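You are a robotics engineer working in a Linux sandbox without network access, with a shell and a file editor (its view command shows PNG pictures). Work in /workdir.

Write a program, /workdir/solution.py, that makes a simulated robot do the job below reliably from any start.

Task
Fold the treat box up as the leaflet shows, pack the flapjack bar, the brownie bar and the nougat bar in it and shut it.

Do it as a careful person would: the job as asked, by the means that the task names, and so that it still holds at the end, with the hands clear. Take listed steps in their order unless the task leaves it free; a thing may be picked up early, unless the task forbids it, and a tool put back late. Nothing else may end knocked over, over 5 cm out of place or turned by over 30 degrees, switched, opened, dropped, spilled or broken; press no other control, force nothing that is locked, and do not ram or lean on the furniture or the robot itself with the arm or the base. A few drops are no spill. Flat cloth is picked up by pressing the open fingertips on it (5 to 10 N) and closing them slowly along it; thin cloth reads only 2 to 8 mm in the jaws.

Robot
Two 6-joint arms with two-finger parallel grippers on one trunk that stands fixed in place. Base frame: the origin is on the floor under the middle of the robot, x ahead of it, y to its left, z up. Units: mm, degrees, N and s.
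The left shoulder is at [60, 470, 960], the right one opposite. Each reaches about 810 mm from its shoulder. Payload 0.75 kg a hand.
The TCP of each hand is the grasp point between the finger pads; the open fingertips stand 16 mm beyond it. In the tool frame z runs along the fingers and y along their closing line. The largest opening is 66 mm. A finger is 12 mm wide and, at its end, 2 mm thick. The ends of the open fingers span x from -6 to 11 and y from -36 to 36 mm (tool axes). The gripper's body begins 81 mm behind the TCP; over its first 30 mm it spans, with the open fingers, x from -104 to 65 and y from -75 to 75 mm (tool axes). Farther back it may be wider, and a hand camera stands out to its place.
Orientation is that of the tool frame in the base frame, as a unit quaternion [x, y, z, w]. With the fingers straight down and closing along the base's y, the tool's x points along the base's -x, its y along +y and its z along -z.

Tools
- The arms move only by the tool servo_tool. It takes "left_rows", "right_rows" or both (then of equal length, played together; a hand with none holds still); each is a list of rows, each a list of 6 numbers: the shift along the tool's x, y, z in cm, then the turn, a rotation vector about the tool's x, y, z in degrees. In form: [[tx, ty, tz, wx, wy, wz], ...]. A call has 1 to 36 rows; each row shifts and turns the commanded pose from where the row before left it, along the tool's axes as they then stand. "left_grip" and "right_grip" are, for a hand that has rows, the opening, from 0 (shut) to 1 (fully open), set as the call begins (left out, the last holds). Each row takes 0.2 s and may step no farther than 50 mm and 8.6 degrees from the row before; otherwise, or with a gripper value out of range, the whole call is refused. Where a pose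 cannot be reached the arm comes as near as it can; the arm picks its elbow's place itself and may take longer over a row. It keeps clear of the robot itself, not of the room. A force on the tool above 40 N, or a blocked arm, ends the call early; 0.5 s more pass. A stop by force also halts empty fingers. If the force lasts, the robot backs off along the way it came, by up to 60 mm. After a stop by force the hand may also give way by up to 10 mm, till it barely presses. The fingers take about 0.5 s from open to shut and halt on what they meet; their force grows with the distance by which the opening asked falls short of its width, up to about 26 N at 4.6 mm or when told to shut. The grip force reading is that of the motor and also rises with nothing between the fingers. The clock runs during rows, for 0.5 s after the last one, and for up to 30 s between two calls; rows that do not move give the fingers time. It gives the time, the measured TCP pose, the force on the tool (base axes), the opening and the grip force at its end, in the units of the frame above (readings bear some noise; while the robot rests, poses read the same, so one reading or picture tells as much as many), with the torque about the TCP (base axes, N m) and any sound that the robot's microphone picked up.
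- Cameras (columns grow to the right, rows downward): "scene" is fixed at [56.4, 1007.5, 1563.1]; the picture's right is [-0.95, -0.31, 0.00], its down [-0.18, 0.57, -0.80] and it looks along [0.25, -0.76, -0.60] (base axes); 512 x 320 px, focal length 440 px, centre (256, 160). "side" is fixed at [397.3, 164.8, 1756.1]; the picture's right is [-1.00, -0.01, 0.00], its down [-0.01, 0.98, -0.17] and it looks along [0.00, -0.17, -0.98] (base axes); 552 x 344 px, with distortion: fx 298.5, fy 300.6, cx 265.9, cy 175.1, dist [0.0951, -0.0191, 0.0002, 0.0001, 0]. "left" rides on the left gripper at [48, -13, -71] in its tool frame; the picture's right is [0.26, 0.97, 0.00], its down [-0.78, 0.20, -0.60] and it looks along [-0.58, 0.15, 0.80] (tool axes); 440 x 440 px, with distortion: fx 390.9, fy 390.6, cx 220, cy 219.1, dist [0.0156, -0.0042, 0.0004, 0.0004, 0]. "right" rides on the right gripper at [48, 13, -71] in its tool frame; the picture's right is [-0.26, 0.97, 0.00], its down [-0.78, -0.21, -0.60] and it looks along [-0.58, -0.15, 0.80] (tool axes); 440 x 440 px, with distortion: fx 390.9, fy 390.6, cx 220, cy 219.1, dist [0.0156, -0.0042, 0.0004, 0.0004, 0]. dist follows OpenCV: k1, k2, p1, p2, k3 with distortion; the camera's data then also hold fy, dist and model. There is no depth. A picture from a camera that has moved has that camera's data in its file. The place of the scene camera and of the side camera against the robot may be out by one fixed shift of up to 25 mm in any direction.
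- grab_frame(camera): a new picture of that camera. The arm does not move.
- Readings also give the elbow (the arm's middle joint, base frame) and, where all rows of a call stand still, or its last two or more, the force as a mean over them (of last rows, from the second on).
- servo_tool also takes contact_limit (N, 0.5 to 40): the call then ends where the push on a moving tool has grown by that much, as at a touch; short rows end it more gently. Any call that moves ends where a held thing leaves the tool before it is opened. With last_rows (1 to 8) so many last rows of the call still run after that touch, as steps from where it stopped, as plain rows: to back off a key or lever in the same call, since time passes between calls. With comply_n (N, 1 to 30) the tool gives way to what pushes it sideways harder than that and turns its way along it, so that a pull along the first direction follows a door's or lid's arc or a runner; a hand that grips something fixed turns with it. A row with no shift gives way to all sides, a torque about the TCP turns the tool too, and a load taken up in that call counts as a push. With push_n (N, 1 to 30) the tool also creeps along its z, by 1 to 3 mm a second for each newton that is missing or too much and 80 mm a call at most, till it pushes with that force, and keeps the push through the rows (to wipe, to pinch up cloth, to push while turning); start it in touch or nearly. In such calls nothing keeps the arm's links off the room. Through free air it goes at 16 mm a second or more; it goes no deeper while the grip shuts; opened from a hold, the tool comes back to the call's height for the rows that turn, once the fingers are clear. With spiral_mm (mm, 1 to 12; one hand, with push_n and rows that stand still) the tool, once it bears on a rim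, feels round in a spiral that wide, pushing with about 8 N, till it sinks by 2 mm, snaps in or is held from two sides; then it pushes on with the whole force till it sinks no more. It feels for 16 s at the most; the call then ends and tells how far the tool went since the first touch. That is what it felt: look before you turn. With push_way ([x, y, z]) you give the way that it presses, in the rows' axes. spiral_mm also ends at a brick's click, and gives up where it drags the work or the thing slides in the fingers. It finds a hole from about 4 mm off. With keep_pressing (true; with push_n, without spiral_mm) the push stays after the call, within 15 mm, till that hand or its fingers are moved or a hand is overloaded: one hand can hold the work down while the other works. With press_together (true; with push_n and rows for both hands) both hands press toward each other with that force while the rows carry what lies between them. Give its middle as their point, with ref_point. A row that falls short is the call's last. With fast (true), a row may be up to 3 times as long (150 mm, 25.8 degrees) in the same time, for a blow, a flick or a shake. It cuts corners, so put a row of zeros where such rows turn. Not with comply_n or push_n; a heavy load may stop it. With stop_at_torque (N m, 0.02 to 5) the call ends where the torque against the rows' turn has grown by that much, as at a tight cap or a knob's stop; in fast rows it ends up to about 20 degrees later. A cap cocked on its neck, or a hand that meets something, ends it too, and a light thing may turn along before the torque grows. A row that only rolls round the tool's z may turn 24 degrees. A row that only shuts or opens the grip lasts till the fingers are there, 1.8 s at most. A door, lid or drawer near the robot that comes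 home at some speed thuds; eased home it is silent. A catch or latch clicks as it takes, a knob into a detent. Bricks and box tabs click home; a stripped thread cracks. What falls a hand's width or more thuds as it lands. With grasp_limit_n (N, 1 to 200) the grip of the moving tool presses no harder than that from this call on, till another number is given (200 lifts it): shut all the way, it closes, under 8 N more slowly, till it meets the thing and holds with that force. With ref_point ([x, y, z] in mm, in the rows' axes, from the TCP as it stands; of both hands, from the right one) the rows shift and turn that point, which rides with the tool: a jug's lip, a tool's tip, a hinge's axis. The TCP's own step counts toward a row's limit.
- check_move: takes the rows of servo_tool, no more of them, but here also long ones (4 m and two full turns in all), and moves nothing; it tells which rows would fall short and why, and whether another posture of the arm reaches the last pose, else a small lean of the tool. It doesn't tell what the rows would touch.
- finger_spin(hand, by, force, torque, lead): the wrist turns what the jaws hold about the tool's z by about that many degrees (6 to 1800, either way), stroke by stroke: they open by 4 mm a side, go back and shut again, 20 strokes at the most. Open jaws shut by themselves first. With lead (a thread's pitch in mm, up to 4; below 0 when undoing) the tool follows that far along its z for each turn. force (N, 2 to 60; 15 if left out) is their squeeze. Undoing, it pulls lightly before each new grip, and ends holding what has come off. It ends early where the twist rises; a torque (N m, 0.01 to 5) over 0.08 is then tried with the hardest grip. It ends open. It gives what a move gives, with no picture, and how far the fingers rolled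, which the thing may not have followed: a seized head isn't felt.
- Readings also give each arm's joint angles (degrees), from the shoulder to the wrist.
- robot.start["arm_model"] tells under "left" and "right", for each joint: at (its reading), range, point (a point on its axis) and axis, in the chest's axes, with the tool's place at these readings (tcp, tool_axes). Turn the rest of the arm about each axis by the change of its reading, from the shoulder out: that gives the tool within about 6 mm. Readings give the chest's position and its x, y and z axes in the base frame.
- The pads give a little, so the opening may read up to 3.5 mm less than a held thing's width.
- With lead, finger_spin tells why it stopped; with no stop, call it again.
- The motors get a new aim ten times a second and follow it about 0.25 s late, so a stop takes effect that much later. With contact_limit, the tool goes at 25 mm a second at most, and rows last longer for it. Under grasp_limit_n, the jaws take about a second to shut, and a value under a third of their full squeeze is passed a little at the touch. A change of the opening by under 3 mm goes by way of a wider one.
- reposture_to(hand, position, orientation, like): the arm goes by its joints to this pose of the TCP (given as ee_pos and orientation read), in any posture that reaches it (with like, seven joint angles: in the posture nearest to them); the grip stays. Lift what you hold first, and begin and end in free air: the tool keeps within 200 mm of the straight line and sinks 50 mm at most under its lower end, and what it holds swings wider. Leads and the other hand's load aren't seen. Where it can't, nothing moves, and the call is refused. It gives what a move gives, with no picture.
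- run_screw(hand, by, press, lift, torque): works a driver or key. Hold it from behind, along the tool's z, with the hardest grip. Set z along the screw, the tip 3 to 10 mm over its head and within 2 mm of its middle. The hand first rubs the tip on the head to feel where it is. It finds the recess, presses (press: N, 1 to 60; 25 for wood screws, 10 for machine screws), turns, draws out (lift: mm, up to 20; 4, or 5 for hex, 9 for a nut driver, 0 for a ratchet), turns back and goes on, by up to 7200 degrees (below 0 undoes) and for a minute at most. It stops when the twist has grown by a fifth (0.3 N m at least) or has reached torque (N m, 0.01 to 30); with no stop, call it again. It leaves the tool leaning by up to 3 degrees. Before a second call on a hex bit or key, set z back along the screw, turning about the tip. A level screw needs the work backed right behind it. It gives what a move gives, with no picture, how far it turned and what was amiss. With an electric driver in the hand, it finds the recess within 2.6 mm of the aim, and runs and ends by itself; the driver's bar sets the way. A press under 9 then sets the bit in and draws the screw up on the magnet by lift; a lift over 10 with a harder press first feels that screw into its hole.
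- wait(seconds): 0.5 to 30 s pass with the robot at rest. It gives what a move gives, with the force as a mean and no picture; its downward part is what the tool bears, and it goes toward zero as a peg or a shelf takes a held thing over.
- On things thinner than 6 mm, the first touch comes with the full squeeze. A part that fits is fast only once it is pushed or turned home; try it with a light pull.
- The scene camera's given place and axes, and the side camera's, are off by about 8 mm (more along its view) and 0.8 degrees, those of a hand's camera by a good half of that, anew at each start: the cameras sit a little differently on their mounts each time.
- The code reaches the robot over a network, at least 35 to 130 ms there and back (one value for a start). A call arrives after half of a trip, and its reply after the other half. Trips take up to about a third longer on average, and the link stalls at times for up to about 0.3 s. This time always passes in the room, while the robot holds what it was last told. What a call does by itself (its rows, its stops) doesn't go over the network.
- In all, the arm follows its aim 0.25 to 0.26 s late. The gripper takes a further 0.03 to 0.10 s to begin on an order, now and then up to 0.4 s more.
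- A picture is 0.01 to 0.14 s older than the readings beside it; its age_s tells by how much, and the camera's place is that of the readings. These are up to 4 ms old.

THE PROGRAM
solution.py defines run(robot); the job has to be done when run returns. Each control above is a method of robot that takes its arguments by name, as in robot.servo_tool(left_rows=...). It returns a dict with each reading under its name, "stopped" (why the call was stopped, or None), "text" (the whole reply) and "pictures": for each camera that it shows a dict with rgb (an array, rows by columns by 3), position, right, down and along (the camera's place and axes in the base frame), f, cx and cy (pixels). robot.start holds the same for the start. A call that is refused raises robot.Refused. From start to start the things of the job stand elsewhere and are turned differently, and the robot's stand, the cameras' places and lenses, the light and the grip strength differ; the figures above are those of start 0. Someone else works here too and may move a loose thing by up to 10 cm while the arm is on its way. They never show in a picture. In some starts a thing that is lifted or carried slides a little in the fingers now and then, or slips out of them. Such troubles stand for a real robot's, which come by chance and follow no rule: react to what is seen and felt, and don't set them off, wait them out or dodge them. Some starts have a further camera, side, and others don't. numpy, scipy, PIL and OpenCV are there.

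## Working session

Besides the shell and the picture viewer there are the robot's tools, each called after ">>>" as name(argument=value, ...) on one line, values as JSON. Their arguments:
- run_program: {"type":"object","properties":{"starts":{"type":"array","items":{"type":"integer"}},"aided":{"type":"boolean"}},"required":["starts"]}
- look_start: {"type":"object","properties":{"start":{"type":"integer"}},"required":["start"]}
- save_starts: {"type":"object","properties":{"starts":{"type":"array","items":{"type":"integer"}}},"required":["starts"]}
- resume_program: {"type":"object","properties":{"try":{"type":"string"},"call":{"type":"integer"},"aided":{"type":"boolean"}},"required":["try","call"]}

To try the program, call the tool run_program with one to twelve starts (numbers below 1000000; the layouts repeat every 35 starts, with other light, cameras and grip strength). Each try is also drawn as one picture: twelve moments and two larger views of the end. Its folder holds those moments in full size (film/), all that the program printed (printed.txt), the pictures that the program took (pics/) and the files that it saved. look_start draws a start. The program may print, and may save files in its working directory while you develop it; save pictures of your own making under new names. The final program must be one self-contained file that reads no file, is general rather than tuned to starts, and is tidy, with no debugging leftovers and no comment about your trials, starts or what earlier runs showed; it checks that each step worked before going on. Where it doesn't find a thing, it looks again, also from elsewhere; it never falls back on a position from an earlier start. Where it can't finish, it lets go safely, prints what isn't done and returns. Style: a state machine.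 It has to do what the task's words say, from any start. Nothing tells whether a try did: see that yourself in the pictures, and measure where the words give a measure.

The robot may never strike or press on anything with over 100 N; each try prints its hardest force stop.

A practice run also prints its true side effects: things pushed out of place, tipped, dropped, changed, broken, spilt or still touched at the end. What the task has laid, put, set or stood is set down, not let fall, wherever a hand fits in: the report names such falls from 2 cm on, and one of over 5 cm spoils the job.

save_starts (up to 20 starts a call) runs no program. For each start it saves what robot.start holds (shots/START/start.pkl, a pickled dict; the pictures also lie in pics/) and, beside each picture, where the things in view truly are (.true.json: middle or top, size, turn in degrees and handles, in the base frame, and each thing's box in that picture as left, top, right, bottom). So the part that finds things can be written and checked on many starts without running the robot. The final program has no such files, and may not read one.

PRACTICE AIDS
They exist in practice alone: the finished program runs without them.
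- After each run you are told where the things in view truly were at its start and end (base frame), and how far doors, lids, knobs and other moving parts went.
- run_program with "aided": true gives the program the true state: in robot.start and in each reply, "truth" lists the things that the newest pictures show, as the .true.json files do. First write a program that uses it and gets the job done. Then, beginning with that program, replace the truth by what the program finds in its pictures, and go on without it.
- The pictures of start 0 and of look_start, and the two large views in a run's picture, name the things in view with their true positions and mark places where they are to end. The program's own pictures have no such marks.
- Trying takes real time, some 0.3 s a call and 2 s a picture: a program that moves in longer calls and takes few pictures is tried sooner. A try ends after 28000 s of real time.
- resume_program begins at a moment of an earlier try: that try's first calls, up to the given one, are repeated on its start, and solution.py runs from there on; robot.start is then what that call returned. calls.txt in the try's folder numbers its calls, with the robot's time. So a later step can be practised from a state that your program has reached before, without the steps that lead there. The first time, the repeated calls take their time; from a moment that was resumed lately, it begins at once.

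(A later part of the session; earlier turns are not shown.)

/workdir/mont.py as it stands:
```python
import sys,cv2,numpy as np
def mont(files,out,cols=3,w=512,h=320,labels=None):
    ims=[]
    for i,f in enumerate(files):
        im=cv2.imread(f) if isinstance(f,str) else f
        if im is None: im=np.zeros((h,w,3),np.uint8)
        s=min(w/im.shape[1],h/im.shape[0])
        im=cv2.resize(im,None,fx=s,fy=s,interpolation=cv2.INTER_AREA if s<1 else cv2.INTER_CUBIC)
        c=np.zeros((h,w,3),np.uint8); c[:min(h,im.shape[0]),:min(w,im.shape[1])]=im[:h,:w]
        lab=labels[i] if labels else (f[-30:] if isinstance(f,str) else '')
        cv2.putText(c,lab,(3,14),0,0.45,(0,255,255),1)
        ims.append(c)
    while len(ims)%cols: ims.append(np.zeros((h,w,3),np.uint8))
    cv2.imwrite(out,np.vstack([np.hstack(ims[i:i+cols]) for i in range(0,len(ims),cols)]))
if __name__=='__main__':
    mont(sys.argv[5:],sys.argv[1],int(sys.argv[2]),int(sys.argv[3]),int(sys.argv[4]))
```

```bash
cd /workdir && python3 -c "
import json,pickle,numpy as np
for s in range(35):
    d=pickle.load(open(f'shots/{s}/start.pkl','rb'))
    T={}
    for c in d['pictures']:
        for t in json.load(open(f'shots/{s}/pics/000_{c}.true.json'))['things']: T[t['name']]=t
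    for n in T:
        if 'leaflet' in n or 'wing' in n: print(s,T[n], T['treat box']['centre'],T['treat box']['yaw'])
    print(s,d['left_ee_pos'],d['right_ee_pos'],d['left_orientation'],d['pictures']['scene']['position'],d['pictures']['scene']['f'],d['pictures']['left']['f'],d['pictures']['left']['rgb'].shape)
"
python3 -c "
import cv2
a=cv2.imread('shots/2/pics/000_scene.png')[10:210,0:220]
b=cv2.imread('shots/9/pics/000_side.png')[0:150,70:290]
a=cv2.resize(a,None,fx=4,fy=4,interpolation=cv2.INTER_CUBIC)
cv2.imwrite('tmp/a.png',a)
"
```

```text
0 [343.8, 79.5, 968.4] [463.6, -359.9, 1003.7] [0.002, 1.0, 0.009, -0.007] [  56.4 1007.5 1563.1] 439.6 390.9 (440, 440, 3)
1 {'name': 'treat box left lid wing', 'centre': [362.0, 331.0, 744.0], 'handles': [[351.0, 343.0, 744.0]], 'moves': 'turns', 'axis': [0.15, 0.99, 0.02], 'pivot': [380.0, 325.0, 744.0], 'now': -0.0, 'shut_open': [90.0, 0.0], 'box': [138, 255, 163, 263]} [438.0, 97.0, 742.0] -9.0
1 [344.2, 78.3, 997.9] [351.6, -304.7, 995.2] [0.002, 1.0, 0.01, -0.008] [  83.  -371.1 1609.2] 337.7 390.9 (440, 440, 3)
2 {'name': 'treat box left lid wing', 'centre': [347.0, 305.0, 741.0], 'handles': [[333.0, 315.0, 741.0]], 'moves': 'turns', 'axis': [-0.08, 1.0, 0.0], 'pivot': [366.0, 304.0, 741.0], 'now': 0.0, 'shut_open': [90.0, 0.0], 'box': [310, 181, 357, 197]} [476.0, 96.0, 741.0] 5.0
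2 [336.0, 108.3, 1025.9] [360.7, -209.7, 1020.0] [0.001, 1.0, 0.009, -0.008] [  60.1  781.6 1306.9] 397.2 390.9 (440, 440, 3)
3 {'name': 'treat box left lid wing', 'centre': [244.0, 409.0, 744.0], 'handles': [[227.0, 415.0, 744.0]], 'moves': 'turns', 'axis': [-0.31, 0.95, 0.02], 'pivot': [262.0, 412.0, 744.0], 'now': -0.0, 'shut_open': [90.0, 0.0], 'box': [119, 163, 174, 190]} [417.0, 235.0, 742.0] 18.0
3 [336.5, 248.6, 1032.3] [344.1, -73.2, 974.6] [0.0, 1.0, 0.006, -0.008] [  41.2  836.6 1415.2] 321.2 390.9 (440, 440, 3)
4 {'name': 'treat box left lid wing', 'centre': [276.0, 260.0, 741.0], 'handles': [[262.0, 270.0, 741.0]], 'moves': 'turns', 'axis': [-0.07, 1.0, 0.0], 'pivot': [295.0, 258.0, 741.0], 'now': 0.0, 'shut_open': [90.0, 0.0], 'box': [324, 166, 370, 187]} [401.0, 48.0, 741.0] 4.0
4 [341.6, 89.7, 1042.4] [441.2, -302.0, 1021.4] [0.002, 1.0, 0.011, -0.007] [ 287.5  651.4 1483.5] 323.5 390.9 (440, 440, 3)
5 {'name': 'treat box left lid wing', 'centre': [203.0, 231.0, 741.0], 'handles': [[186.0, 235.0, 741.0]], 'moves': 'turns', 'axis': [-0.43, 0.9, 0.0], 'pivot': [221.0, 236.0, 741.0], 'now': 0.0, 'shut_open': [90.0, 0.0], 'box': [322, 162, 368, 178]} [397.0, 81.0, 741.0] 25.0
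5 [288.6, 12.4, 1068.5] [448.2, -394.3, 1003.0] [0.003, 1.0, 0.011, -0.006] [  19.3 -394.4 1638.1] 355.3 390.9 (440, 440, 3)
6 {'name': 'treat box left lid wing', 'centre': [354.0, 253.0, 741.0], 'handles': [[342.0, 266.0, 741.0]], 'moves': 'turns', 'axis': [0.16, 0.99, 0.0], 'pivot': [371.0, 247.0, 741.0], 'now': 0.0, 'shut_open': [90.0, 0.0], 'box': [153, 146, 201, 169]} [427.0, 19.0, 742.0] -9.0
6 [347.9, 59.9, 1015.9] [336.2, -299.7, 1010.5] [0.003, 1.0, 0.01, -0.007] [  14.4 -700.5 1821.7] 439.6 390.9 (440, 440, 3)
7 [322.1, 146.0, 1018.5] [322.1, -144.7, 1053.4] [0.002, 1.0, 0.008, -0.006] [  53.9 1151.9 1558.6] 439.6 390.9 (440, 440, 3)
8 {'name': 'treat box left lid wing', 'centre': [269.0, 276.0, 741.0], 'handles': [[253.0, 283.0, 741.0]], 'moves': 'turns', 'axis': [-0.29, 0.96, 0.0], 'pivot': [288.0, 279.0, 741.0], 'now': 0.0, 'shut_open': [90.0, 0.0], 'box': [323, 204, 369, 228]} [439.0, 98.0, 741.0] 17.0
8 [331.0, 125.8, 1038.0] [418.4, -219.2, 992.4] [0.002, 1.0, 0.009, -0.006] [ 209.5  711.4 1497.7] 314.3 390.9 (440, 440, 3)
9 {'name': 'treat box left lid wing', 'centre': [198.0, 169.0, 741.0], 'handles': [[181.0, 172.0, 741.0]], 'moves': 'turns', 'axis': [-0.52, 0.86, 0.0], 'pivot': [215.0, 176.0, 741.0], 'now': 0.0, 'shut_open': [90.0, 0.0], 'box': [161, 271, 208, 314]} [406.0, 39.0, 741.0] 31.0
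9 [284.3, 54.2, 1037.9] [331.0, -255.4, 1040.7] [0.002, 1.0, 0.01, -0.005] [ -44.3 -614.6 1904.5] 439.6 390.9 (440, 440, 3)
10 {'name': 'treat box left lid wing', 'centre': [364.0, 252.0, 741.0], 'handles': [[353.0, 265.0, 741.0]], 'moves': 'turns', 'axis': [0.19, 0.98, 0.0], 'pivot': [382.0, 245.0, 741.0], 'now': 0.0, 'shut_open': [90.0, 0.0], 'box': [183, 174, 218, 197]} [430.0, 15.0, 741.0] -11.0
10 [334.7, 111.8, 990.8] [386.5, -221.5, 964.8] [0.003, 1.0, 0.009, -0.007] [ 108.7  929.4 1583.3] 439.6 390.9 (440, 440, 3)
11 [323.1, 143.5, 1028.1] [318.1, -154.5, 1066.3] [0.002, 1.0, 0.009, -0.007] [ 598.2  782.3 1338.3] 419.0 390.9 (440, 440, 3)
12 {'name': 'treat box left lid wing', 'centre': [421.0, 491.0, 742.0], 'handles': [[410.0, 505.0, 742.0]], 'moves': 'turns', 'axis': [0.24, 0.97, 0.0], 'pivot': [438.0, 484.0, 742.0], 'now': 0.0, 'shut_open': [90.0, 0.0], 'box': [68, 229, 139, 250]} [475.0, 252.0, 742.0] -14.0
12 [422.7, 289.4, 983.2] [342.6, -81.2, 1004.5] [0.001, 1.0, 0.004, -0.01] [ 153.1  849.3 1478.1] 353.4 390.9 (440, 440, 3)
13 {'name': 'treat box left lid wing', 'centre': [258.0, 310.0, 741.0], 'handles': [[243.0, 318.0, 741.0]], 'moves': 'turns', 'axis': [-0.2, 0.98, 0.0], 'pivot': [277.0, 310.0, 741.0], 'now': 0.0, 'shut_open': [90.0, 0.0], 'box': [153, 264, 190, 317]} [409.0, 116.0, 741.0] 11.0
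13 [343.3, 82.5, 973.7] [371.7, -189.7, 1009.3] [0.002, 1.0, 0.01, -0.007] [ 716.8  584.2 1570.9] 354.6 390.9 (440, 440, 3)
14 {'name': 'treat box left lid wing', 'centre': [272.0, 261.0, 741.0], 'handles': [[257.0, 268.0, 741.0]], 'moves': 'turns', 'axis': [-0.25, 0.97, 0.0], 'pivot': [291.0, 262.0, 741.0], 'now': 0.0, 'shut_open': [90.0, 0.0], 'box': [160, 222, 210, 250]} [433.0, 75.0, 741.0] 14.0
14 [344.5, 74.7, 968.3] [456.6, -326.7, 977.3] [0.002, 1.0, 0.01, -0.007] [  36.6 -437.5 1580.3] 392.1 390.9 (440, 440, 3)
15 [347.3, 60.3, 981.5] [346.2, -233.8, 1057.3] [0.002, 1.0, 0.01, -0.008] [  52.1  754.1 1352.2] 402.0 390.9 (440, 440, 3)
16 [340.4, 97.6, 1043.6] [357.5, -215.2, 1007.2] [0.001, 1.0, 0.009, -0.008] [ 131.5  774.1 1345.2] 354.3 390.9 (440, 440, 3)
17 [286.6, 37.5, 1055.1] [392.0, -277.4, 988.0] [0.002, 1.0, 0.01, -0.006] [ 239.2 -505.4 1645.2] 439.6 390.9 (440, 440, 3)
18 {'name': 'treat box left lid wing', 'centre': [249.0, 345.0, 741.0], 'handles': [[235.0, 355.0, 741.0]], 'moves': 'turns', 'axis': [-0.12, 0.99, 0.0], 'pivot': [268.0, 345.0, 741.0], 'now': 0.0, 'shut_open': [90.0, 0.0], 'box': [159, 258, 208, 292]} [386.0, 141.0, 741.0] 7.0
18 [318.6, 153.9, 1046.3] [320.7, -147.9, 1054.7] [0.002, 1.0, 0.008, -0.007] [ 267.7  747.5 1467.6] 303.2 390.9 (440, 440, 3)
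19 {'name': 'treat box left lid wing', 'centre': [365.0, 261.0, 741.0], 'handles': [[355.0, 276.0, 741.0]], 'moves': 'turns', 'axis': [0.32, 0.95, 0.0], 'pivot': [381.0, 253.0, 741.0], 'now': 0.0, 'shut_open': [90.0, 0.0], 'box': [302, 115, 351, 138]} [400.0, 18.0, 741.0] -18.0
19 [282.8, 61.8, 1061.0] [368.8, -302.0, 1067.5] [0.001, 1.0, 0.01, -0.006] [  96.  1012.5 1498.5] 439.6 390.9 (440, 440, 3)
20 [330.3, 128.0, 1048.1] [313.8, -163.6, 1037.5] [0.002, 1.0, 0.009, -0.007] [  41.4 -352.5 1607.7] 439.6 390.9 (440, 440, 3)
21 {'name': 'treat box left lid wing', 'centre': [339.0, 243.0, 741.0], 'handles': [[324.0, 252.0, 741.0]], 'moves': 'turns', 'axis': [-0.11, 0.99, 0.0], 'pivot': [358.0, 242.0, 741.0], 'now': 0.0, 'shut_open': [90.0, 0.0], 'box': [199, 203, 226, 225]} [473.0, 37.0, 741.0] 6.0
21 [346.2, 67.0, 1006.2] [447.1, -267.7, 978.8] [0.003, 1.0, 0.01, -0.007] [ 272.3  561.5 1567. ] 339.4 390.9 (440, 440, 3)
22 {'name': 'treat box left lid wing', 'centre': [199.0, 149.0, 741.0], 'handles': [[182.0, 152.0, 741.0]], 'moves': 'turns', 'axis': [-0.47, 0.88, 0.0], 'pivot': [216.0, 155.0, 741.0], 'now': 0.0, 'shut_open': [90.0, 0.0], 'box': [163, 289, 212, 340]} [399.0, 7.0, 741.0] 28.0
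22 [351.7, 25.4, 980.4] [351.0, -333.2, 972.7] [0.002, 1.0, 0.012, -0.007] [ 615.3  664.4 1465.8] 423.4 390.9 (440, 440, 3)
23 {'name': 'treat box left lid wing', 'centre': [223.0, 131.0, 741.0], 'handles': [[208.0, 139.0, 741.0]], 'moves': 'turns', 'axis': [-0.2, 0.98, 0.0], 'pivot': [242.0, 132.0, 741.0], 'now': 0.0, 'shut_open': [90.0, 0.0], 'box': [331, 187, 378, 215]} [376.0, -62.0, 742.0] 12.0
23 [288.4, -8.9, 1038.6] [396.4, -395.2, 1057.2] [0.003, 1.0, 0.01, -0.005] [  30.3 -453.9 1587. ] 372.5 390.9 (440, 440, 3)
24 {'name': 'treat box left lid wing', 'centre': [310.0, 335.0, 741.0], 'handles': [[293.0, 341.0, 741.0]], 'moves': 'turns', 'axis': [-0.32, 0.95, 0.0], 'pivot': [328.0, 338.0, 741.0], 'now': 0.0, 'shut_open': [90.0, 0.0], 'box': [332, 239, 381, 275]} [486.0, 163.0, 742.0] 19.0
24 [332.7, 118.5, 986.9] [319.2, -151.5, 1055.6] [0.002, 1.0, 0.009, -0.008] [  89.5  784.7 1510.3] 326.4 390.9 (440, 440, 3)
25 {'name': 'treat box left lid wing', 'centre': [334.0, 350.0, 741.0], 'handles': [[319.0, 358.0, 741.0]], 'moves': 'turns', 'axis': [-0.19, 0.98, 0.0], 'pivot': [353.0, 350.0, 741.0], 'now': 0.0, 'shut_open': [90.0, 0.0], 'box': [127, 186, 186, 207]} [484.0, 155.0, 741.0] 11.0
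25 [330.8, 124.7, 1041.7] [355.3, -218.9, 980.6] [0.002, 1.0, 0.008, -0.007] [ 219.1  834.4 1444.1] 333.9 390.9 (440, 440, 3)
26 {'name': 'treat box left lid wing', 'centre': [202.0, 188.0, 741.0], 'handles': [[185.0, 193.0, 741.0]], 'moves': 'turns', 'axis': [-0.39, 0.92, 0.0], 'pivot': [220.0, 193.0, 741.0], 'now': 0.0, 'shut_open': [90.0, 0.0], 'box': [134, 183, 188, 210]} [389.0, 29.0, 741.0] 23.0
26 [285.3, 46.2, 1047.8] [353.5, -221.8, 1047.1] [0.003, 1.0, 0.009, -0.005] [ -38.  -836.3 2215. ] 439.6 390.9 (440, 440, 3)
27 {'name': 'treat box left lid wing', 'centre': [337.0, 271.0, 741.0], 'handles': [[324.0, 282.0, 741.0]], 'moves': 'turns', 'axis': [0.01, 1.0, 0.0], 'pivot': [356.0, 267.0, 741.0], 'now': 0.0, 'shut_open': [90.0, 0.0], 'box': [124, 211, 158, 232]} [447.0, 51.0, 741.0] 0.0
27 [351.8, 22.1, 970.0] [410.6, -307.4, 1063.0] [0.003, 1.0, 0.011, -0.007] [-176.1 -504.2 1341.2] 439.6 390.9 (440, 440, 3)
28 {'name': 'treat box left lid wing', 'centre': [141.0, 217.0, 741.0], 'handles': [[124.0, 219.0, 741.0]], 'moves': 'turns', 'axis': [-0.55, 0.84, 0.0], 'pivot': [159.0, 225.0, 741.0], 'now': 0.0, 'shut_open': [90.0, 0.0]} [354.0, 94.0, 742.0] 33.0
28 [283.4, 59.5, 1076.7] [373.8, -184.2, 992.2] [0.002, 1.0, 0.01, -0.005] [ 536.5  817.1 1420.3] 436.0 390.9 (440, 440, 3)
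29 [391.9, 142.7, 970.7] [320.9, -148.0, 1044.7] [0.002, 1.0, 0.009, -0.009] [ 475.8 -853.3 1603.5] 439.6 390.9 (440, 440, 3)
30 {'name': 'treat box left lid wing', 'centre': [295.0, 310.0, 741.0], 'handles': [[280.0, 319.0, 741.0]], 'moves': 'turns', 'axis': [-0.15, 0.99, 0.0], 'pivot': [314.0, 310.0, 741.0], 'now': 0.0, 'shut_open': [90.0, 0.0], 'box': [136, 202, 186, 221]} [437.0, 109.0, 742.0] 8.0
30 [329.5, 129.5, 1039.9] [321.5, -145.1, 1007.1] [0.002, 1.0, 0.01, -0.007] [ 161.3  842.  1862.8] 433.5 390.9 (440, 440, 3)
31 {'name': 'box leaflet', 'centre': [677.0, 71.0, 873.0], 'size': [420.0, 193.0, 265.0], 'yaw': -93.0, 'tilt': 0, 'foot_top_z': [740.0, 1005.0], 'box': [144, -5, 346, 103]} [400.0, 112.0, 741.0] -12.0
31 [349.7, 50.1, 1018.8] [358.1, -214.9, 1029.9] [0.002, 1.0, 0.01, -0.007] [ 237.8  791.8 1481.4] 339.1 390.9 (440, 440, 3)
32 [374.1, 185.8, 1001.6] [320.0, -150.5, 1063.7] [0.001, 1.0, 0.007, -0.008] [  51.4  827.1 1326.6] 400.7 390.9 (440, 440, 3)
33 {'name': 'treat box left lid wing', 'centre': [260.0, 253.0, 741.0], 'handles': [[245.0, 262.0, 741.0]], 'moves': 'turns', 'axis': [-0.13, 0.99, 0.0], 'pivot': [279.0, 252.0, 741.0], 'now': 0.0, 'shut_open': [90.0, 0.0], 'box': [141, 254, 200, 315]} [399.0, 50.0, 741.0] 8.0
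33 [336.4, 106.7, 995.6] [366.1, -200.1, 1003.9] [0.002, 1.0, 0.009, -0.007] [ 106.4 -421.3 1575.6] 349.7 390.9 (440, 440, 3)
34 {'name': 'treat box left lid wing', 'centre': [356.0, 327.0, 742.0], 'handles': [[348.0, 342.0, 742.0]], 'moves': 'turns', 'axis': [0.38, 0.92, 0.0], 'pivot': [372.0, 317.0, 741.0], 'now': 0.0, 'shut_open': [90.0, 0.0], 'box': [155, 206, 202, 229]} [375.0, 82.0, 742.0] -22.0
34 [278.4, 79.9, 1053.6] [390.2, -243.6, 1019.0] [0.002, 1.0, 0.01, -0.005] [ 124.3 -358.3 1639.9] 360.4 390.9 (440, 440, 3)
```

View /workdir/tmp/a.png

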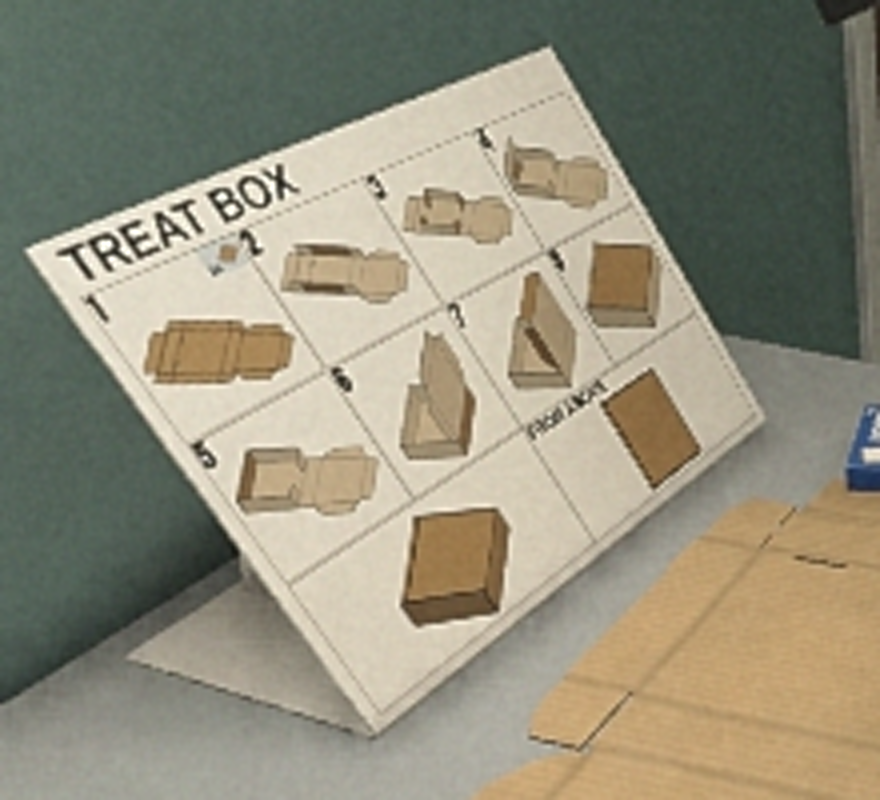

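```bash
cd /workdir && cat > solution.py <<'E'
import numpy as np, os, time
from scipy.spatial.transform import Rotation as Rot

def pose(r,h):
    return np.array(r[h+'_ee_pos'],float), Rot.from_quat(r[h+'_orientation']).as_matrix()
def rows_to(p0,R0,p1,R1,step=30,turn=8):
    rv=Rot.from_matrix(R0.T@R1).as_rotvec()
    n=int(max(1,np.ceil(np.linalg.norm(p1-p0)/step),np.ceil(np.degrees(np.linalg.norm(rv))/turn)))
    rows=[];R=R0
    for i in range(n):
        rows.append(list(R.T@(p1-p0)/n/10)+list(np.degrees(rv)/n))
        R=R@Rot.from_rotvec(rv/n).as_matrix()
    return [[float(x) for x in r] for r in rows]
D=np.diag([-1.,1,-1])
def ori(yaw=0,pitch=0,roll=0):
    return Rot.from_euler('ZYX',[yaw,-pitch,roll],degrees=True).as_matrix()@D
def run(robot):
    print(os.getcwd(),os.listdir('.'),os.path.exists('/workdir/mont.py'), [a for a in dir(robot) if not a.startswith('_')])
    S={'r':robot.start}
    def go(h,p,R,**k):
        p=np.array(p,float)
        p0,R0=pose(S['r'],h)
        t=time.time()
        r=robot.servo_tool(**{h+'_rows':rows_to(p0,R0,p,R)},**k)
        S['r']=r
        p1,R1=pose(r,h)
        print(h,'err',np.round(p1-p,1),np.round(np.degrees(Rot.from_matrix(R1@R.T).as_rotvec()),1),r['stopped'],r[h+'_ft_force'],list(r['pictures']),r['clock'],round(time.time()-t,2))
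        return r
    r=go('left',[420,200,1000],ori(0,35))
    print(r['text'])
    g=robot.grab_frame(camera='left'); print(g['text'],list(g))
    for k in range(3):
        r=robot.servo_tool(left_rows=[[0]*6]); print(r['left_ee_pos'],r['left_orientation'],r['left_ft_force'])
    go('left',[530,280,1010],ori(-5,35)); robot.grab_frame(camera='left')
    go('left',[530,120,1010],ori(-5,35)); robot.grab_frame(camera='left')
    go('left',[530,280,930],ori(-5,30)); robot.grab_frame(camera='left')
    go('left',[530,120,930],ori(-5,30)); robot.grab_frame(camera='left')
    go('left',[350,330,1000],ori(0,-30)); robot.grab_frame(camera='left')
    go('left',[330,130,1000],ori(0,-25)); robot.grab_frame(camera='left')
    go('left',[330,0,1000],ori(0,-25)); robot.grab_frame(camera='left')
    print(robot.check_move(left_rows=[[0,0,10,0,0,0],[0,0,0,0,-60,0]])['text'])
    r=robot.grab_frame(camera='side')
    print(r.get('truth'))
E
```

```text
(no output)
```

>>> run_program(starts=[0], aided=true)

```text
start 0: the program ran to its end; ended at 19 s after 21 calls; force stops 0; side effects: none; picture: runs/003_start0/film.png
truly, at the start (base frame, mm): treat box middle [395.0, 78.0, 742.0], turned -17.0 degrees; flapjack bar middle [302.0, -172.0, 750.0], turned -92.0 degrees; treat box inside top [395.0, 79.0, 743.0], turned -17.0 degrees; brownie bar middle [437.0, -185.0, 750.0], turned 74.0 degrees; nougat bar middle [547.0, -144.0, 749.0], turned -97.0 degrees; treat box left side middle [279.0, 112.0, 742.0], turned to -0.0 degrees (shut 90.0, open 0.0); treat box front wall middle [363.0, -28.0, 742.0], turned to 0.0 degrees (shut 90.0, open 0.0); treat box back wall middle [427.0, 184.0, 742.0], turned to -0.1 degrees (shut 90.0, open 0.0); treat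 box left front ear middle [247.0, 5.0, 742.0], turned to 0.0 degrees (shut 90.0, open 0.0); treat box left back ear middle [311.0, 218.0, 742.0], turned to -0.0 degrees (shut 90.0, open 0.0); treat box wall top middle [355.0, -55.0, 742.0], turned to 0.0 degrees (shut 90.0, open 0.0); treat box inner wall middle [347.0, -80.0, 742.0], turned to 0.0 degrees (shut 90.0, open 0.0); treat box right side middle [510.0, 43.0, 742.0], turned to -0.0 degrees (shut 90.0, open 0.0); treat box right front ear middle [478.0, -65.0, 742.0], turned to 0.0 degrees (shut 90.0, open 0.0); treat box right back ear middle [542.0, 149.0, 742.0], turned to -0.0 degrees (shut 90.0, open 0.0); treat box lid middle [457.0, 285.0, 741.0], turned to 0.1 degrees (shut 90.0, open 0.0)
truly, at the end (base frame, mm): treat box middle [395.0, 78.0, 742.0], turned -17.0 degrees; flapjack bar middle [302.0, -172.0, 750.0], turned -92.0 degrees; treat box inside top [395.0, 79.0, 743.0], turned -17.0 degrees; brownie bar middle [437.0, -185.0, 750.0], turned 74.0 degrees; nougat bar middle [547.0, -144.0, 749.0], turned -97.0 degrees; treat box front wall middle [363.0, -28.0, 742.0], turned to 0.0 degrees (shut 90.0, open 0.0); treat box left side middle [279.0, 112.0, 742.0], turned to -0.0 degrees (shut 90.0, open 0.0); treat box left front ear middle [247.0, 5.0, 742.0], turned to 0.0 degrees (shut 90.0, open 0.0); treat box wall top middle [355.0, -55.0, 742.0], turned to 0.0 degrees (shut 90.0, open 0.0); treat box inner wall middle [347.0, -80.0, 742.0], turned to 0.0 degrees (shut 90.0, open 0.0); treat box back wall middle [427.0, 184.0, 742.0], turned to -0.1 degrees (shut 90.0, open 0.0); treat box right side middle [510.0, 43.0, 742.0], turned to -0.0 degrees (shut 90.0, open 0.0); treat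 box right front ear middle [478.0, -65.0, 742.0], turned to 0.0 degrees (shut 90.0, open 0.0); treat box left back ear middle [311.0, 218.0, 742.0], turned to -0.0 degrees (shut 90.0, open 0.0); treat box right back ear middle [542.0, 149.0, 742.0], turned to -0.0 degrees (shut 90.0, open 0.0); treat box lid middle [457.0, 285.0, 741.0], turned to 0.1 degrees (shut 90.0, open 0.0)
truly, parts that move: treat box left side turns from 90 (shut) to 0 (open) degrees: -0 at the start, -0 to -0 on the way, -0 at the end; treat box front wall turns from 90 (shut) to 0 (open) degrees: 0 at the start, 0 to 0 on the way, 0 at the end; treat box back wall turns from 90 (shut) to 0 (open) degrees: -0.1 at the start, -0.1 to -0.1 on the way, -0.1 at the end; treat box left front ear turns from 90 (shut) to 0 (open) degrees: 0 at the start, 0 to 0 on the way, 0 at the end; treat box left back ear turns from 90 (shut) to 0 (open) degrees: -0 at the start, -0 to -0 on the way, -0 at the end; treat box wall top turns from 90 (shut) to 0 (open) degrees: 0 at the start, 0 to 0 on the way, 0 at the end; treat box inner wall turns from 90 (shut) to 0 (open) degrees: 0 at the start, 0 to 0 on the way, 0 at the end; treat box right side turns from 90 (shut) to 0 (open) degrees: -0 at the start, -0 to -0 on the way, -0 at the end
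.0], 'yaw': -17.0}, {'name': 'brownie bar', 'centre': [437.0, -185.0, 750.0], 'size': [90.0, 48.0, 21.0], 'yaw': 74.0, 'tilt': 0, 'foot_top_z': [740.0, 761.0]}, {'name': 'nougat bar', 'centre': [547.0, -144.0, 749.0], 'size': [105.0, 36.0, 19.0], 'yaw': -97.0, 'tilt': 0, 'foot_top_z': [740.0, 759.0]}, {'name': 'treat box front wall', 'centre': [363.0, -28.0, 742.0], 'moves': 'turns', 'axis': [-0.96, 0.29, 0.0], 'pivot': [370.0, -5.0, 742.0], 'now': 0.0, 'shut_open': [90.0, 0.0]}, {'name': 'treat box left side', 'centre': [279.0, 112.0, 742.0], 'moves': 'turns', 'axis': [0.29, 0.96, 0.0], 'pivot': [302.0, 105.0, 742.0], 'now': -0.0, 'shut_open': [90.0, 0.0]}, {'name': 'treat box left front ear', 'centre': [247.0, 5.0, 742.0], 'handles': [[250.0, -20.0, 742.0]], 'moves': 'turns', 'axis': [-0.96, 0.29, 0.0], 'pivot': [255.0, 33.0, 742.0], 'now': 0.0, 'shut_open': [90.0, 0.0]}, {'name': 'treat box wall top', 'centre': [355.0, -55.0, 742.0], 'moves': 'turns', 'axis': [-0.96, 0.29, 0.0], 'pivot': [356.0, -51.0, 742.0], 'now': 0.0, 'shut_open': [90.0, 0.0]}, {'name': 'treat box inner wall', 'centre': [347.0, -80.0, 742.0], 'handles': [[343.0, -95.0, 741.0]], 'moves': 'turns', 'axis': [-0.96, 0.29, 0.0], 'pivot': [354.0, -58.0, 742.0], 'now': 0.0, 'shut_open': [90.0, 0.0]}, {'name': 'treat box back wall', 'centre': [427.0, 184.0, 742.0], 'moves': 'turns', 'axis': [0.96, -0.29, 0.0], 'pivot': [420.0, 161.0, 742.0], 'now': -0.1, 'shut_open': [90.0, 0.0]}, {'name': 'treat box right side', 'centre': [510.0, 43.0, 742.0], 'moves': 'turns', 'axis': [-0.29, -0.96, 0.0], 'pivot': [487.0, 50.0, 742.0], 'now': -0.0, 'shut_open': [90.0, 0.0]}, {'name': 'treat box right front ear', 'centre': [478.0, -65.0, 742.0], 'handles': [[467.0, -85.0, 742.0]], 'moves': 'turns', 'axis': [-0.96, 0.29, 0.0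], 'pivot': [487.0, -37.0, 742.0], 'now': 0.0, 'shut_open': [90.0, 0.0]}, {'name': 'treat box left back ear', 'centre': [311.0, 218.0, 742.0], 'handles': [[326.0, 235.0, 742.0]], 'moves': 'turns', 'axis': [0.96, -0.29, 0.0], 'pivot': [303.0, 192.0, 742.0], 'now': -0.0, 'shut_open': [90.0, 0.0]}, {'name': 'treat box right back ear', 'centre': [542.0, 149.0, 742.0], 'handles': [[544.0, 169.0, 742.0]], 'moves': 'turns', 'axis': [0.96, -0.29, 0.0], 'pivot': [535.0, 122.0, 742.0], 'now': -0.0, 'shut_open': [90.0, 0.0]}, {'name': 'treat box lid', 'centre': [457.0, 285.0, 741.0], 'moves': 'turns', 'axis': [0.96, -0.29, 0.0], 'pivot': [434.0, 207.0, 741.0], 'now': 0.1, 'shut_open': [90.0, 0.0]}]
```

```bash
cd /workdir && ls runs/003_start0 runs/003_start0/*/ && cut -c1-400 runs/003_start0/printed.txt && cut -c1-200 runs/003_start0/calls.txt; python3 mont.py tmp/a.png 2 700 700 $(ls runs/003_start0/pics/*left.png | sed -n 3,6p)
```

```text
runs/003_start0:
calls.txt
film
film.png
pics
printed.txt
solution.py

runs/003_start0/film/:
00_0s.png
01_0s.png
02_6s.png
03_6s.png
04_6s.png
05_12s.png
06_12s.png
07_17s.png
08_17s.png
09_17s.png
10_19s.png
11_19s.png

runs/003_start0/pics/:
000_left.json
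000_left.png
000_right.json
000_right.png
000_scene.json
000_scene.png
000_side.json
000_side.png
002_left.json
002_left.png
008_left.json
008_left.png
010_left.json
010_left.png
012_left.json
012_left.png
015_left.json
015_left.png
017_left.json
017_left.png
020_left.json
020_left.png
022_left.json
022_left.png
024_side.json
024_side.png
/workdir/runs/003_start0 ['.link', 'solution.py', 'printed.txt', 'pics'] True ['Refused', 'start']
left err [-1.9 -3.6 -6.6] [ 0.2  0.8 -0.2] None [5.2, -5.6, 1.1] [] 1.6 0.79
clock: 1.6
left_ee_pos: [418.1, 196.4, 993.4]
left_orientation: [0.002, 0.956, 0.001, 0.294]
left_ft_force: [5.2, -5.6, 1.1]
left_wrist_torque: [0.02, 0.08, -0.07]
left_finger_gap: 66.0
left_grip_force: 0.0
left_joint angles: [48.0, 4.6, 0.0, 103.9, -32.1, 51.8, 63.6]
left_elbow: [115.9, 408.0, 1254.1]
right_ee_pos: [464.3, -359.7, 1003.6]
right_orientation: [-0.001, 1.0, -0.004, -0.009]
right_ft_force: [2.6, 0.7, 1.4]
right_wrist_torque: [-0.01, 0.11, -0.02]
right_finger_gap: 66.0
right_grip_force: 0.0
right_joint angles: [15.3, 12.9, 0.0, 84.0, -0.1, 84.2, 15.2]
right_elbow: [181.0, -437.1, 1238.8]
left joints allow a turn about the tool's z of: [240.0, -110.0]
chest position: [0.0, 0.0, 960.0]
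chest axes: [[1.0, 0.0, 0.0], [0.0, 1.0, 0.0], [0.0, 0.0, 1.0]]
taken ['stopped', 'text', 'taken', 'truth', 'pictures']
[418.3, 196.9, 993.4] [0.003, 0.955, 0.001, 0.296] [4.9, -6.0, 0.3]
[418.5, 196.9, 993.3] [0.003, 0.955, 0.001, 0.296] [5.0, -6.0, 0.5]
[418.4, 197.0, 993.3] [0.003, 0.955, 0.001, 0.296] [4.5, -5.9, 0.6]
left err [-2.1  6.   6.9] [-0.9 -0.   0.5] None [-7.4, 2.7, -1.4] [] 6.0 0.65
left err [ 1.4  2.  -1.4] [ 0.3 -0.1 -0.3] None [-7.9, 7.8, -1.5] [] 8.0 0.71
left err [ 4.  -6.3 -6. ] [0.1 0.2 0.5] None [7.7, -4.4, -1.8] [] 10.0 0.75
left err [-4.1  3.4  6.8] [ 0.2 -0.2 -0.8] None [-8.2, 7.2, -0.3] [] 12.0 0.85
left err [ 4.9 -2.2 -4.1] [-0.1 -0.6  0.3] None [8.4, -3.3, -0.8] [] 14.8 1.1
left err [-6.6  4.4  2.6] [-0.2 -0.2 -0.4] None [-7.3, 6.4, -2.3] [] 17.1 0.87
left err [ 1.  31.1 -3.3] [0.4 0.2 0.6] None [-3.2, 3.3, -1.1] [] 18.7 0.73
every row is in reach
[{'name': 'treat box', 'centre': [395.0, 78.0, 742.0], 'size': [193.0, 173.0, 3.0], 'yaw': -17.0, 'tilt': 0, 'foot_top_z': [740.0, 743.0]}, {'name': 'flapjack bar', 'centre': [302.0, -172.0, 750.0], 'size': [115.0, 42.0, 20.0], 'yaw': -92.0, 'tilt': 0, 'foot_top_z': [740.0, 760.0]}, {'name': 'treat box inside', 'top': [395.0, 79.0, 743.0], 'size': [166.0, 136.0], 'yaw': -17.0}, {'name': 'brownie b
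1 1.6 s servo_tool
2 1.7 s grab_frame
3 2.6 s servo_tool
4 3.5 s servo_tool
5 4.4 s servo_tool
6 6.0 s servo_tool
7 6.2 s grab_frame
8 8.0 s servo_tool
9 8.2 s grab_frame
10 10.0 s servo_tool
11 10.2 s grab_frame
12 12.0 s servo_tool
13 12.2 s grab_frame
14 14.8 s servo_tool
15 15.0 s grab_frame
16 17.1 s servo_tool
17 17.2 s grab_frame
18 18.7 s servo_tool
19 18.8 s grab_frame
20 19.0 s check_move
21 19.1 s grab_frame
```

View /workdir/tmp/a.png

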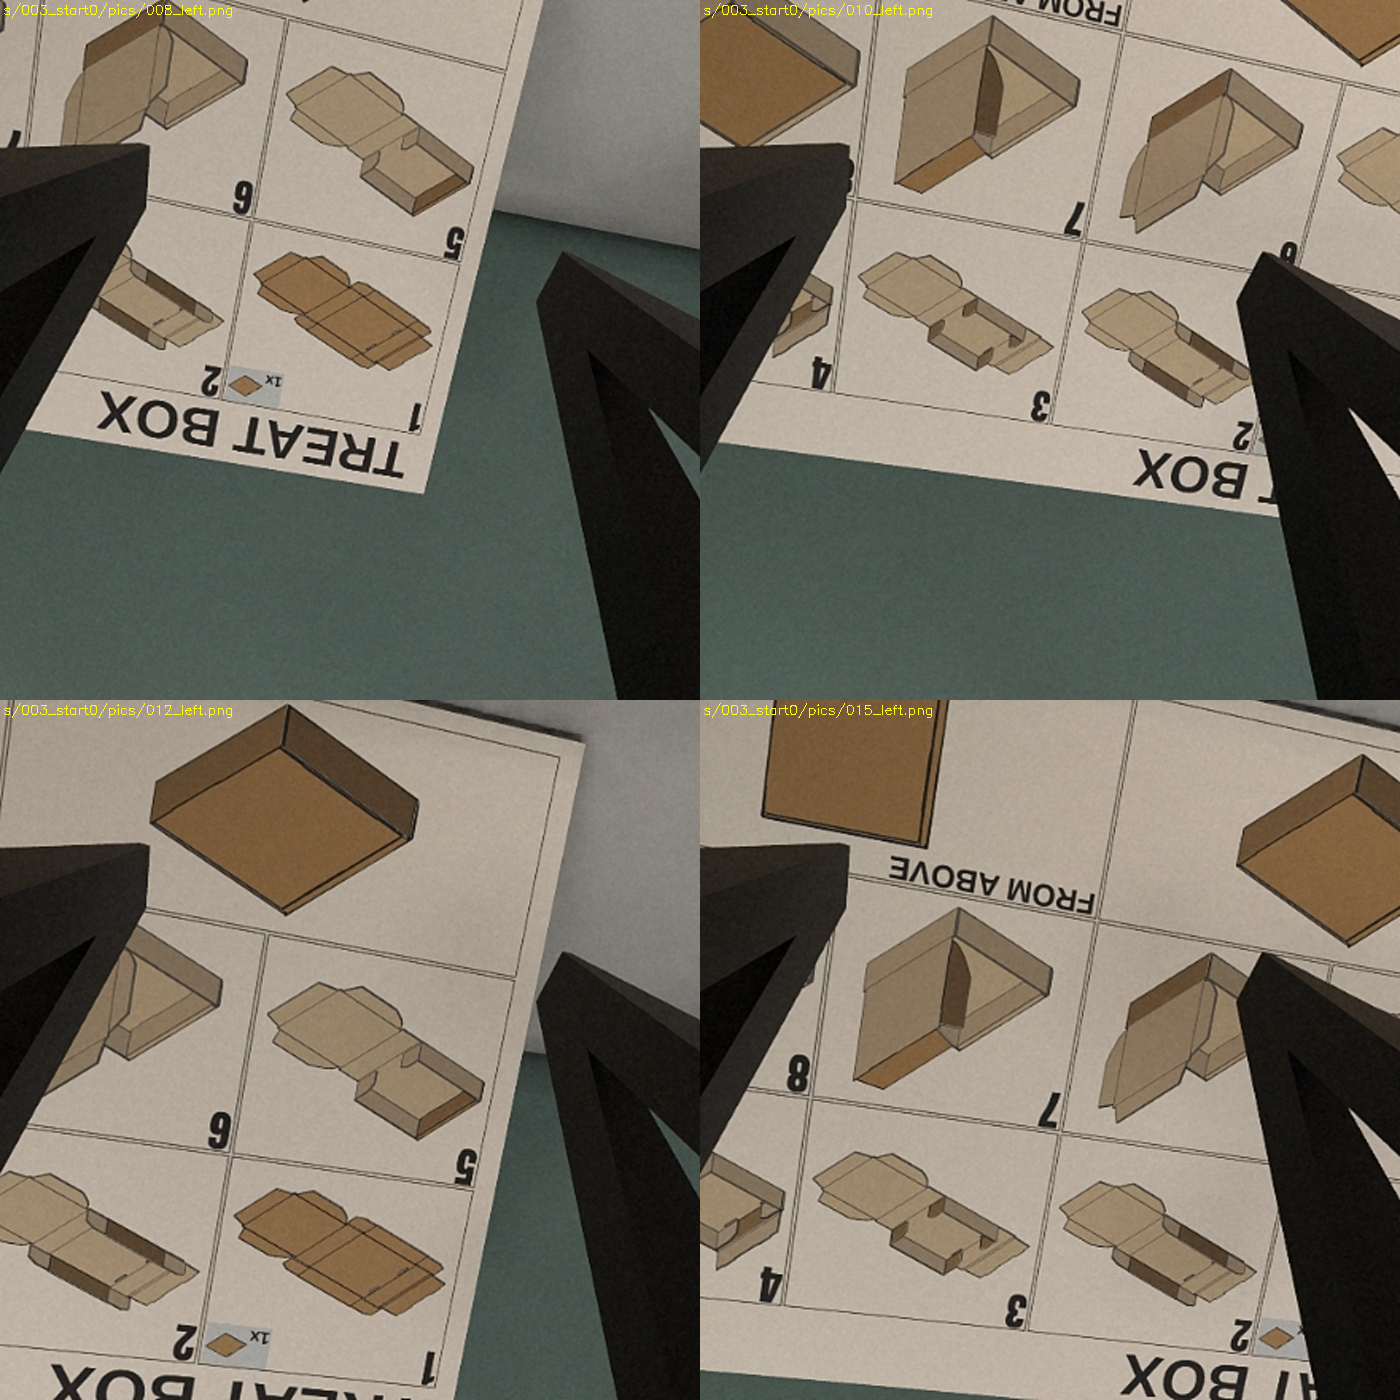

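```bash
cd /workdir && python3 -c "
import cv2,numpy as np
from mont import mont
P='runs/003_start0/pics/'
a=cv2.imread(P+'015_left.png')[::-1,::-1]
b=cv2.imread(P+'012_left.png')[::-1,::-1]
mont([cv2.imread(P+'017_left.png')[::-1,::-1],cv2.imread(P+'020_left.png')[::-1,::-1],cv2.imread(P+'022_left.png')[::-1,::-1],a[170:330,200:360],a[40:200,220:380],b[30:280,110:330]],'tmp/a.png',3,520,520)
"
```

```text
(no output)
```

View /workdir/tmp/a.png

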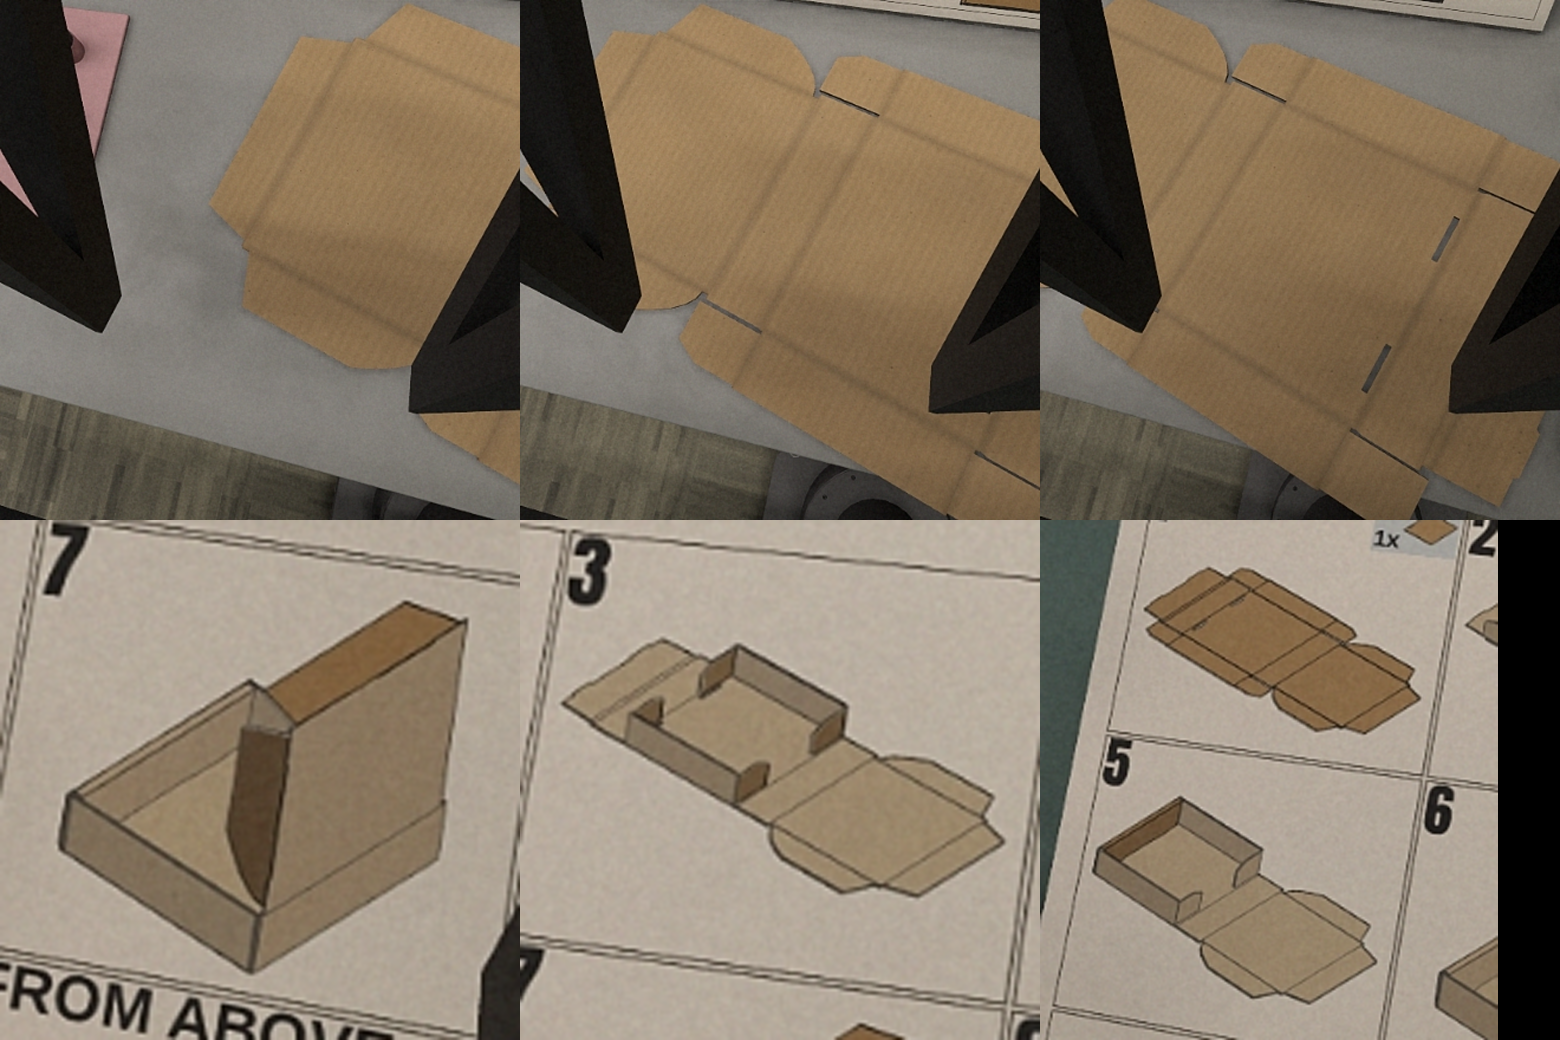

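```bash
cd /workdir && cat > geo_avg.py <<'E'
import json,pickle,numpy as np,collections
acc=collections.defaultdict(list)
for s in range(35):
    T={}
    for c in ['scene','left','right','side']:
        for t in json.load(open(f'shots/{s}/pics/000_{c}.true.json'))['things']: T[t['name']]=t
    b=T['treat box'];a=np.radians(b['yaw']);R=np.array([[np.cos(a),-np.sin(a),0],[np.sin(a),np.cos(a),0],[0,0,1]])
    for n,t in T.items():
        if n.startswith('treat box '):
            for k in ['centre','pivot','top']:
                if k in t: acc[n[10:],k].append(R.T@(np.array(t[k])-b['centre']))
            if 'handles' in t: acc[n[10:],'handle'].append(R.T@(np.array(t['handles'][0])-b['centre']))
for k in sorted(acc): print(k,len(acc[k]),np.round(np.mean(acc[k],0),1))
E
python3 geo_avg.py; python3 -c "
import cv2
from mont import mont
P='runs/003_start0/film/'
import glob
for f in sorted(glob.glob(P+'*'))[:3]: print(f,cv2.imread(f).shape)
print(cv2.imread('runs/003_start0/film.png').shape)
"; python3 -c "import mujoco" ; python3 -c "import numba"; python3 -c "import matplotlib; print(matplotlib.__version__)"; which gcc g++; python3 -c "import cv2,scipy,numpy; print(cv2.__version__,scipy.__version__,numpy.__version__)"
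```

```text
('back wall', 'centre') 35 [ 1.000e-01  1.108e+02 -1.000e-01]
('back wall', 'pivot') 35 [ 0.  86.6 -0.1]
('front wall', 'centre') 35 [-1.000e-01 -1.108e+02  1.000e-01]
('front wall', 'pivot') 35 [ -0.  -86.6  -0. ]
('inner wall', 'centre') 35 [-1.000e-01 -1.651e+02 -1.000e-01]
('inner wall', 'handle') 35 [-1.000e-01 -1.807e+02 -2.000e-01]
('inner wall', 'pivot') 35 [-1.000e-01 -1.414e+02  0.000e+00]
('inside', 'top') 35 [0.1 1.6 1.7]
('left back ear', 'centre') 35 [-1.204e+02  1.103e+02 -1.000e-01]
('left back ear', 'handle') 35 [-1.108e+02  1.308e+02 -1.000e-01]
('left back ear', 'pivot') 35 [-1.213e+02  8.330e+01 -1.000e-01]
('left front ear', 'centre') 35 [-120.6 -112.4    0. ]
('left front ear', 'handle') 35 [-110.9 -135.1    0. ]
('left front ear', 'pivot') 35 [-121.3  -83.1    0. ]
('left lid wing', 'centre') 25 [-110.5  219.5   -0. ]
('left lid wing', 'handle') 25 [-123.9  230.4   -0. ]
('left lid wing', 'pivot') 25 [-9.190e+01  2.164e+02 -1.000e-01]
('left side', 'centre') 35 [-120.7    0.     0. ]
('left side', 'pivot') 35 [-96.4   0.1  -0. ]
('lid', 'centre') 30 [ 1.000e-01  2.162e+02 -1.000e-01]
('lid', 'pivot') 30 [  0.  134.7  -0.3]
('right back ear', 'centre') 31 [120.5 110.1  -0. ]
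('right back ear', 'handle') 31 [116.4 130.6  -0. ]
('right back ear', 'pivot') 31 [121.3  83.   -0. ]
('right front ear', 'centre') 19 [ 1.205e+02 -1.127e+02  1.000e-01]
('right front ear', 'handle') 19 [ 1.162e+02 -1.353e+02  1.000e-01]
('right front ear', 'pivot') 19 [ 1.212e+02 -8.330e+01 -1.000e-01]
('right side', 'centre') 34 [ 1.206e+02 -1.000e-01  0.000e+00]
('right side', 'pivot') 34 [96.5 -0.1  0. ]
('wall top', 'centre') 35 [-1.000e-01 -1.382e+02  0.000e+00]
('wall top', 'pivot') 35 [-1.000e-01 -1.346e+02  0.000e+00]
runs/003_start0/film/00_0s.png (400, 640, 3)
runs/003_start0/film/01_0s.png (400, 640, 3)
runs/003_start0/film/02_6s.png (400, 640, 3)
(1000, 1280, 3)
4.12.0 1.16.1 2.3.5Traceback (most recent call last):
  File "<string>", line 1, in <module>
    import numba
ModuleNotFoundError: No module named 'numba'
Traceback (most recent call last):
  File "<string>", line 1, in <module>
    import matplotlib; print(matplotlib.__version__)
    ^^^^^^^^^^^^^^^^^
ModuleNotFoundError: No module named 'matplotlib'
which: no gcc in (/usr/local/sbin:/usr/local/bin:/usr/sbin:/usr/bin:/sbin:/bin)
which: no g++ in (/usr/local/sbin:/usr/local/bin:/usr/sbin:/usr/bin:/sbin:/bin)
```

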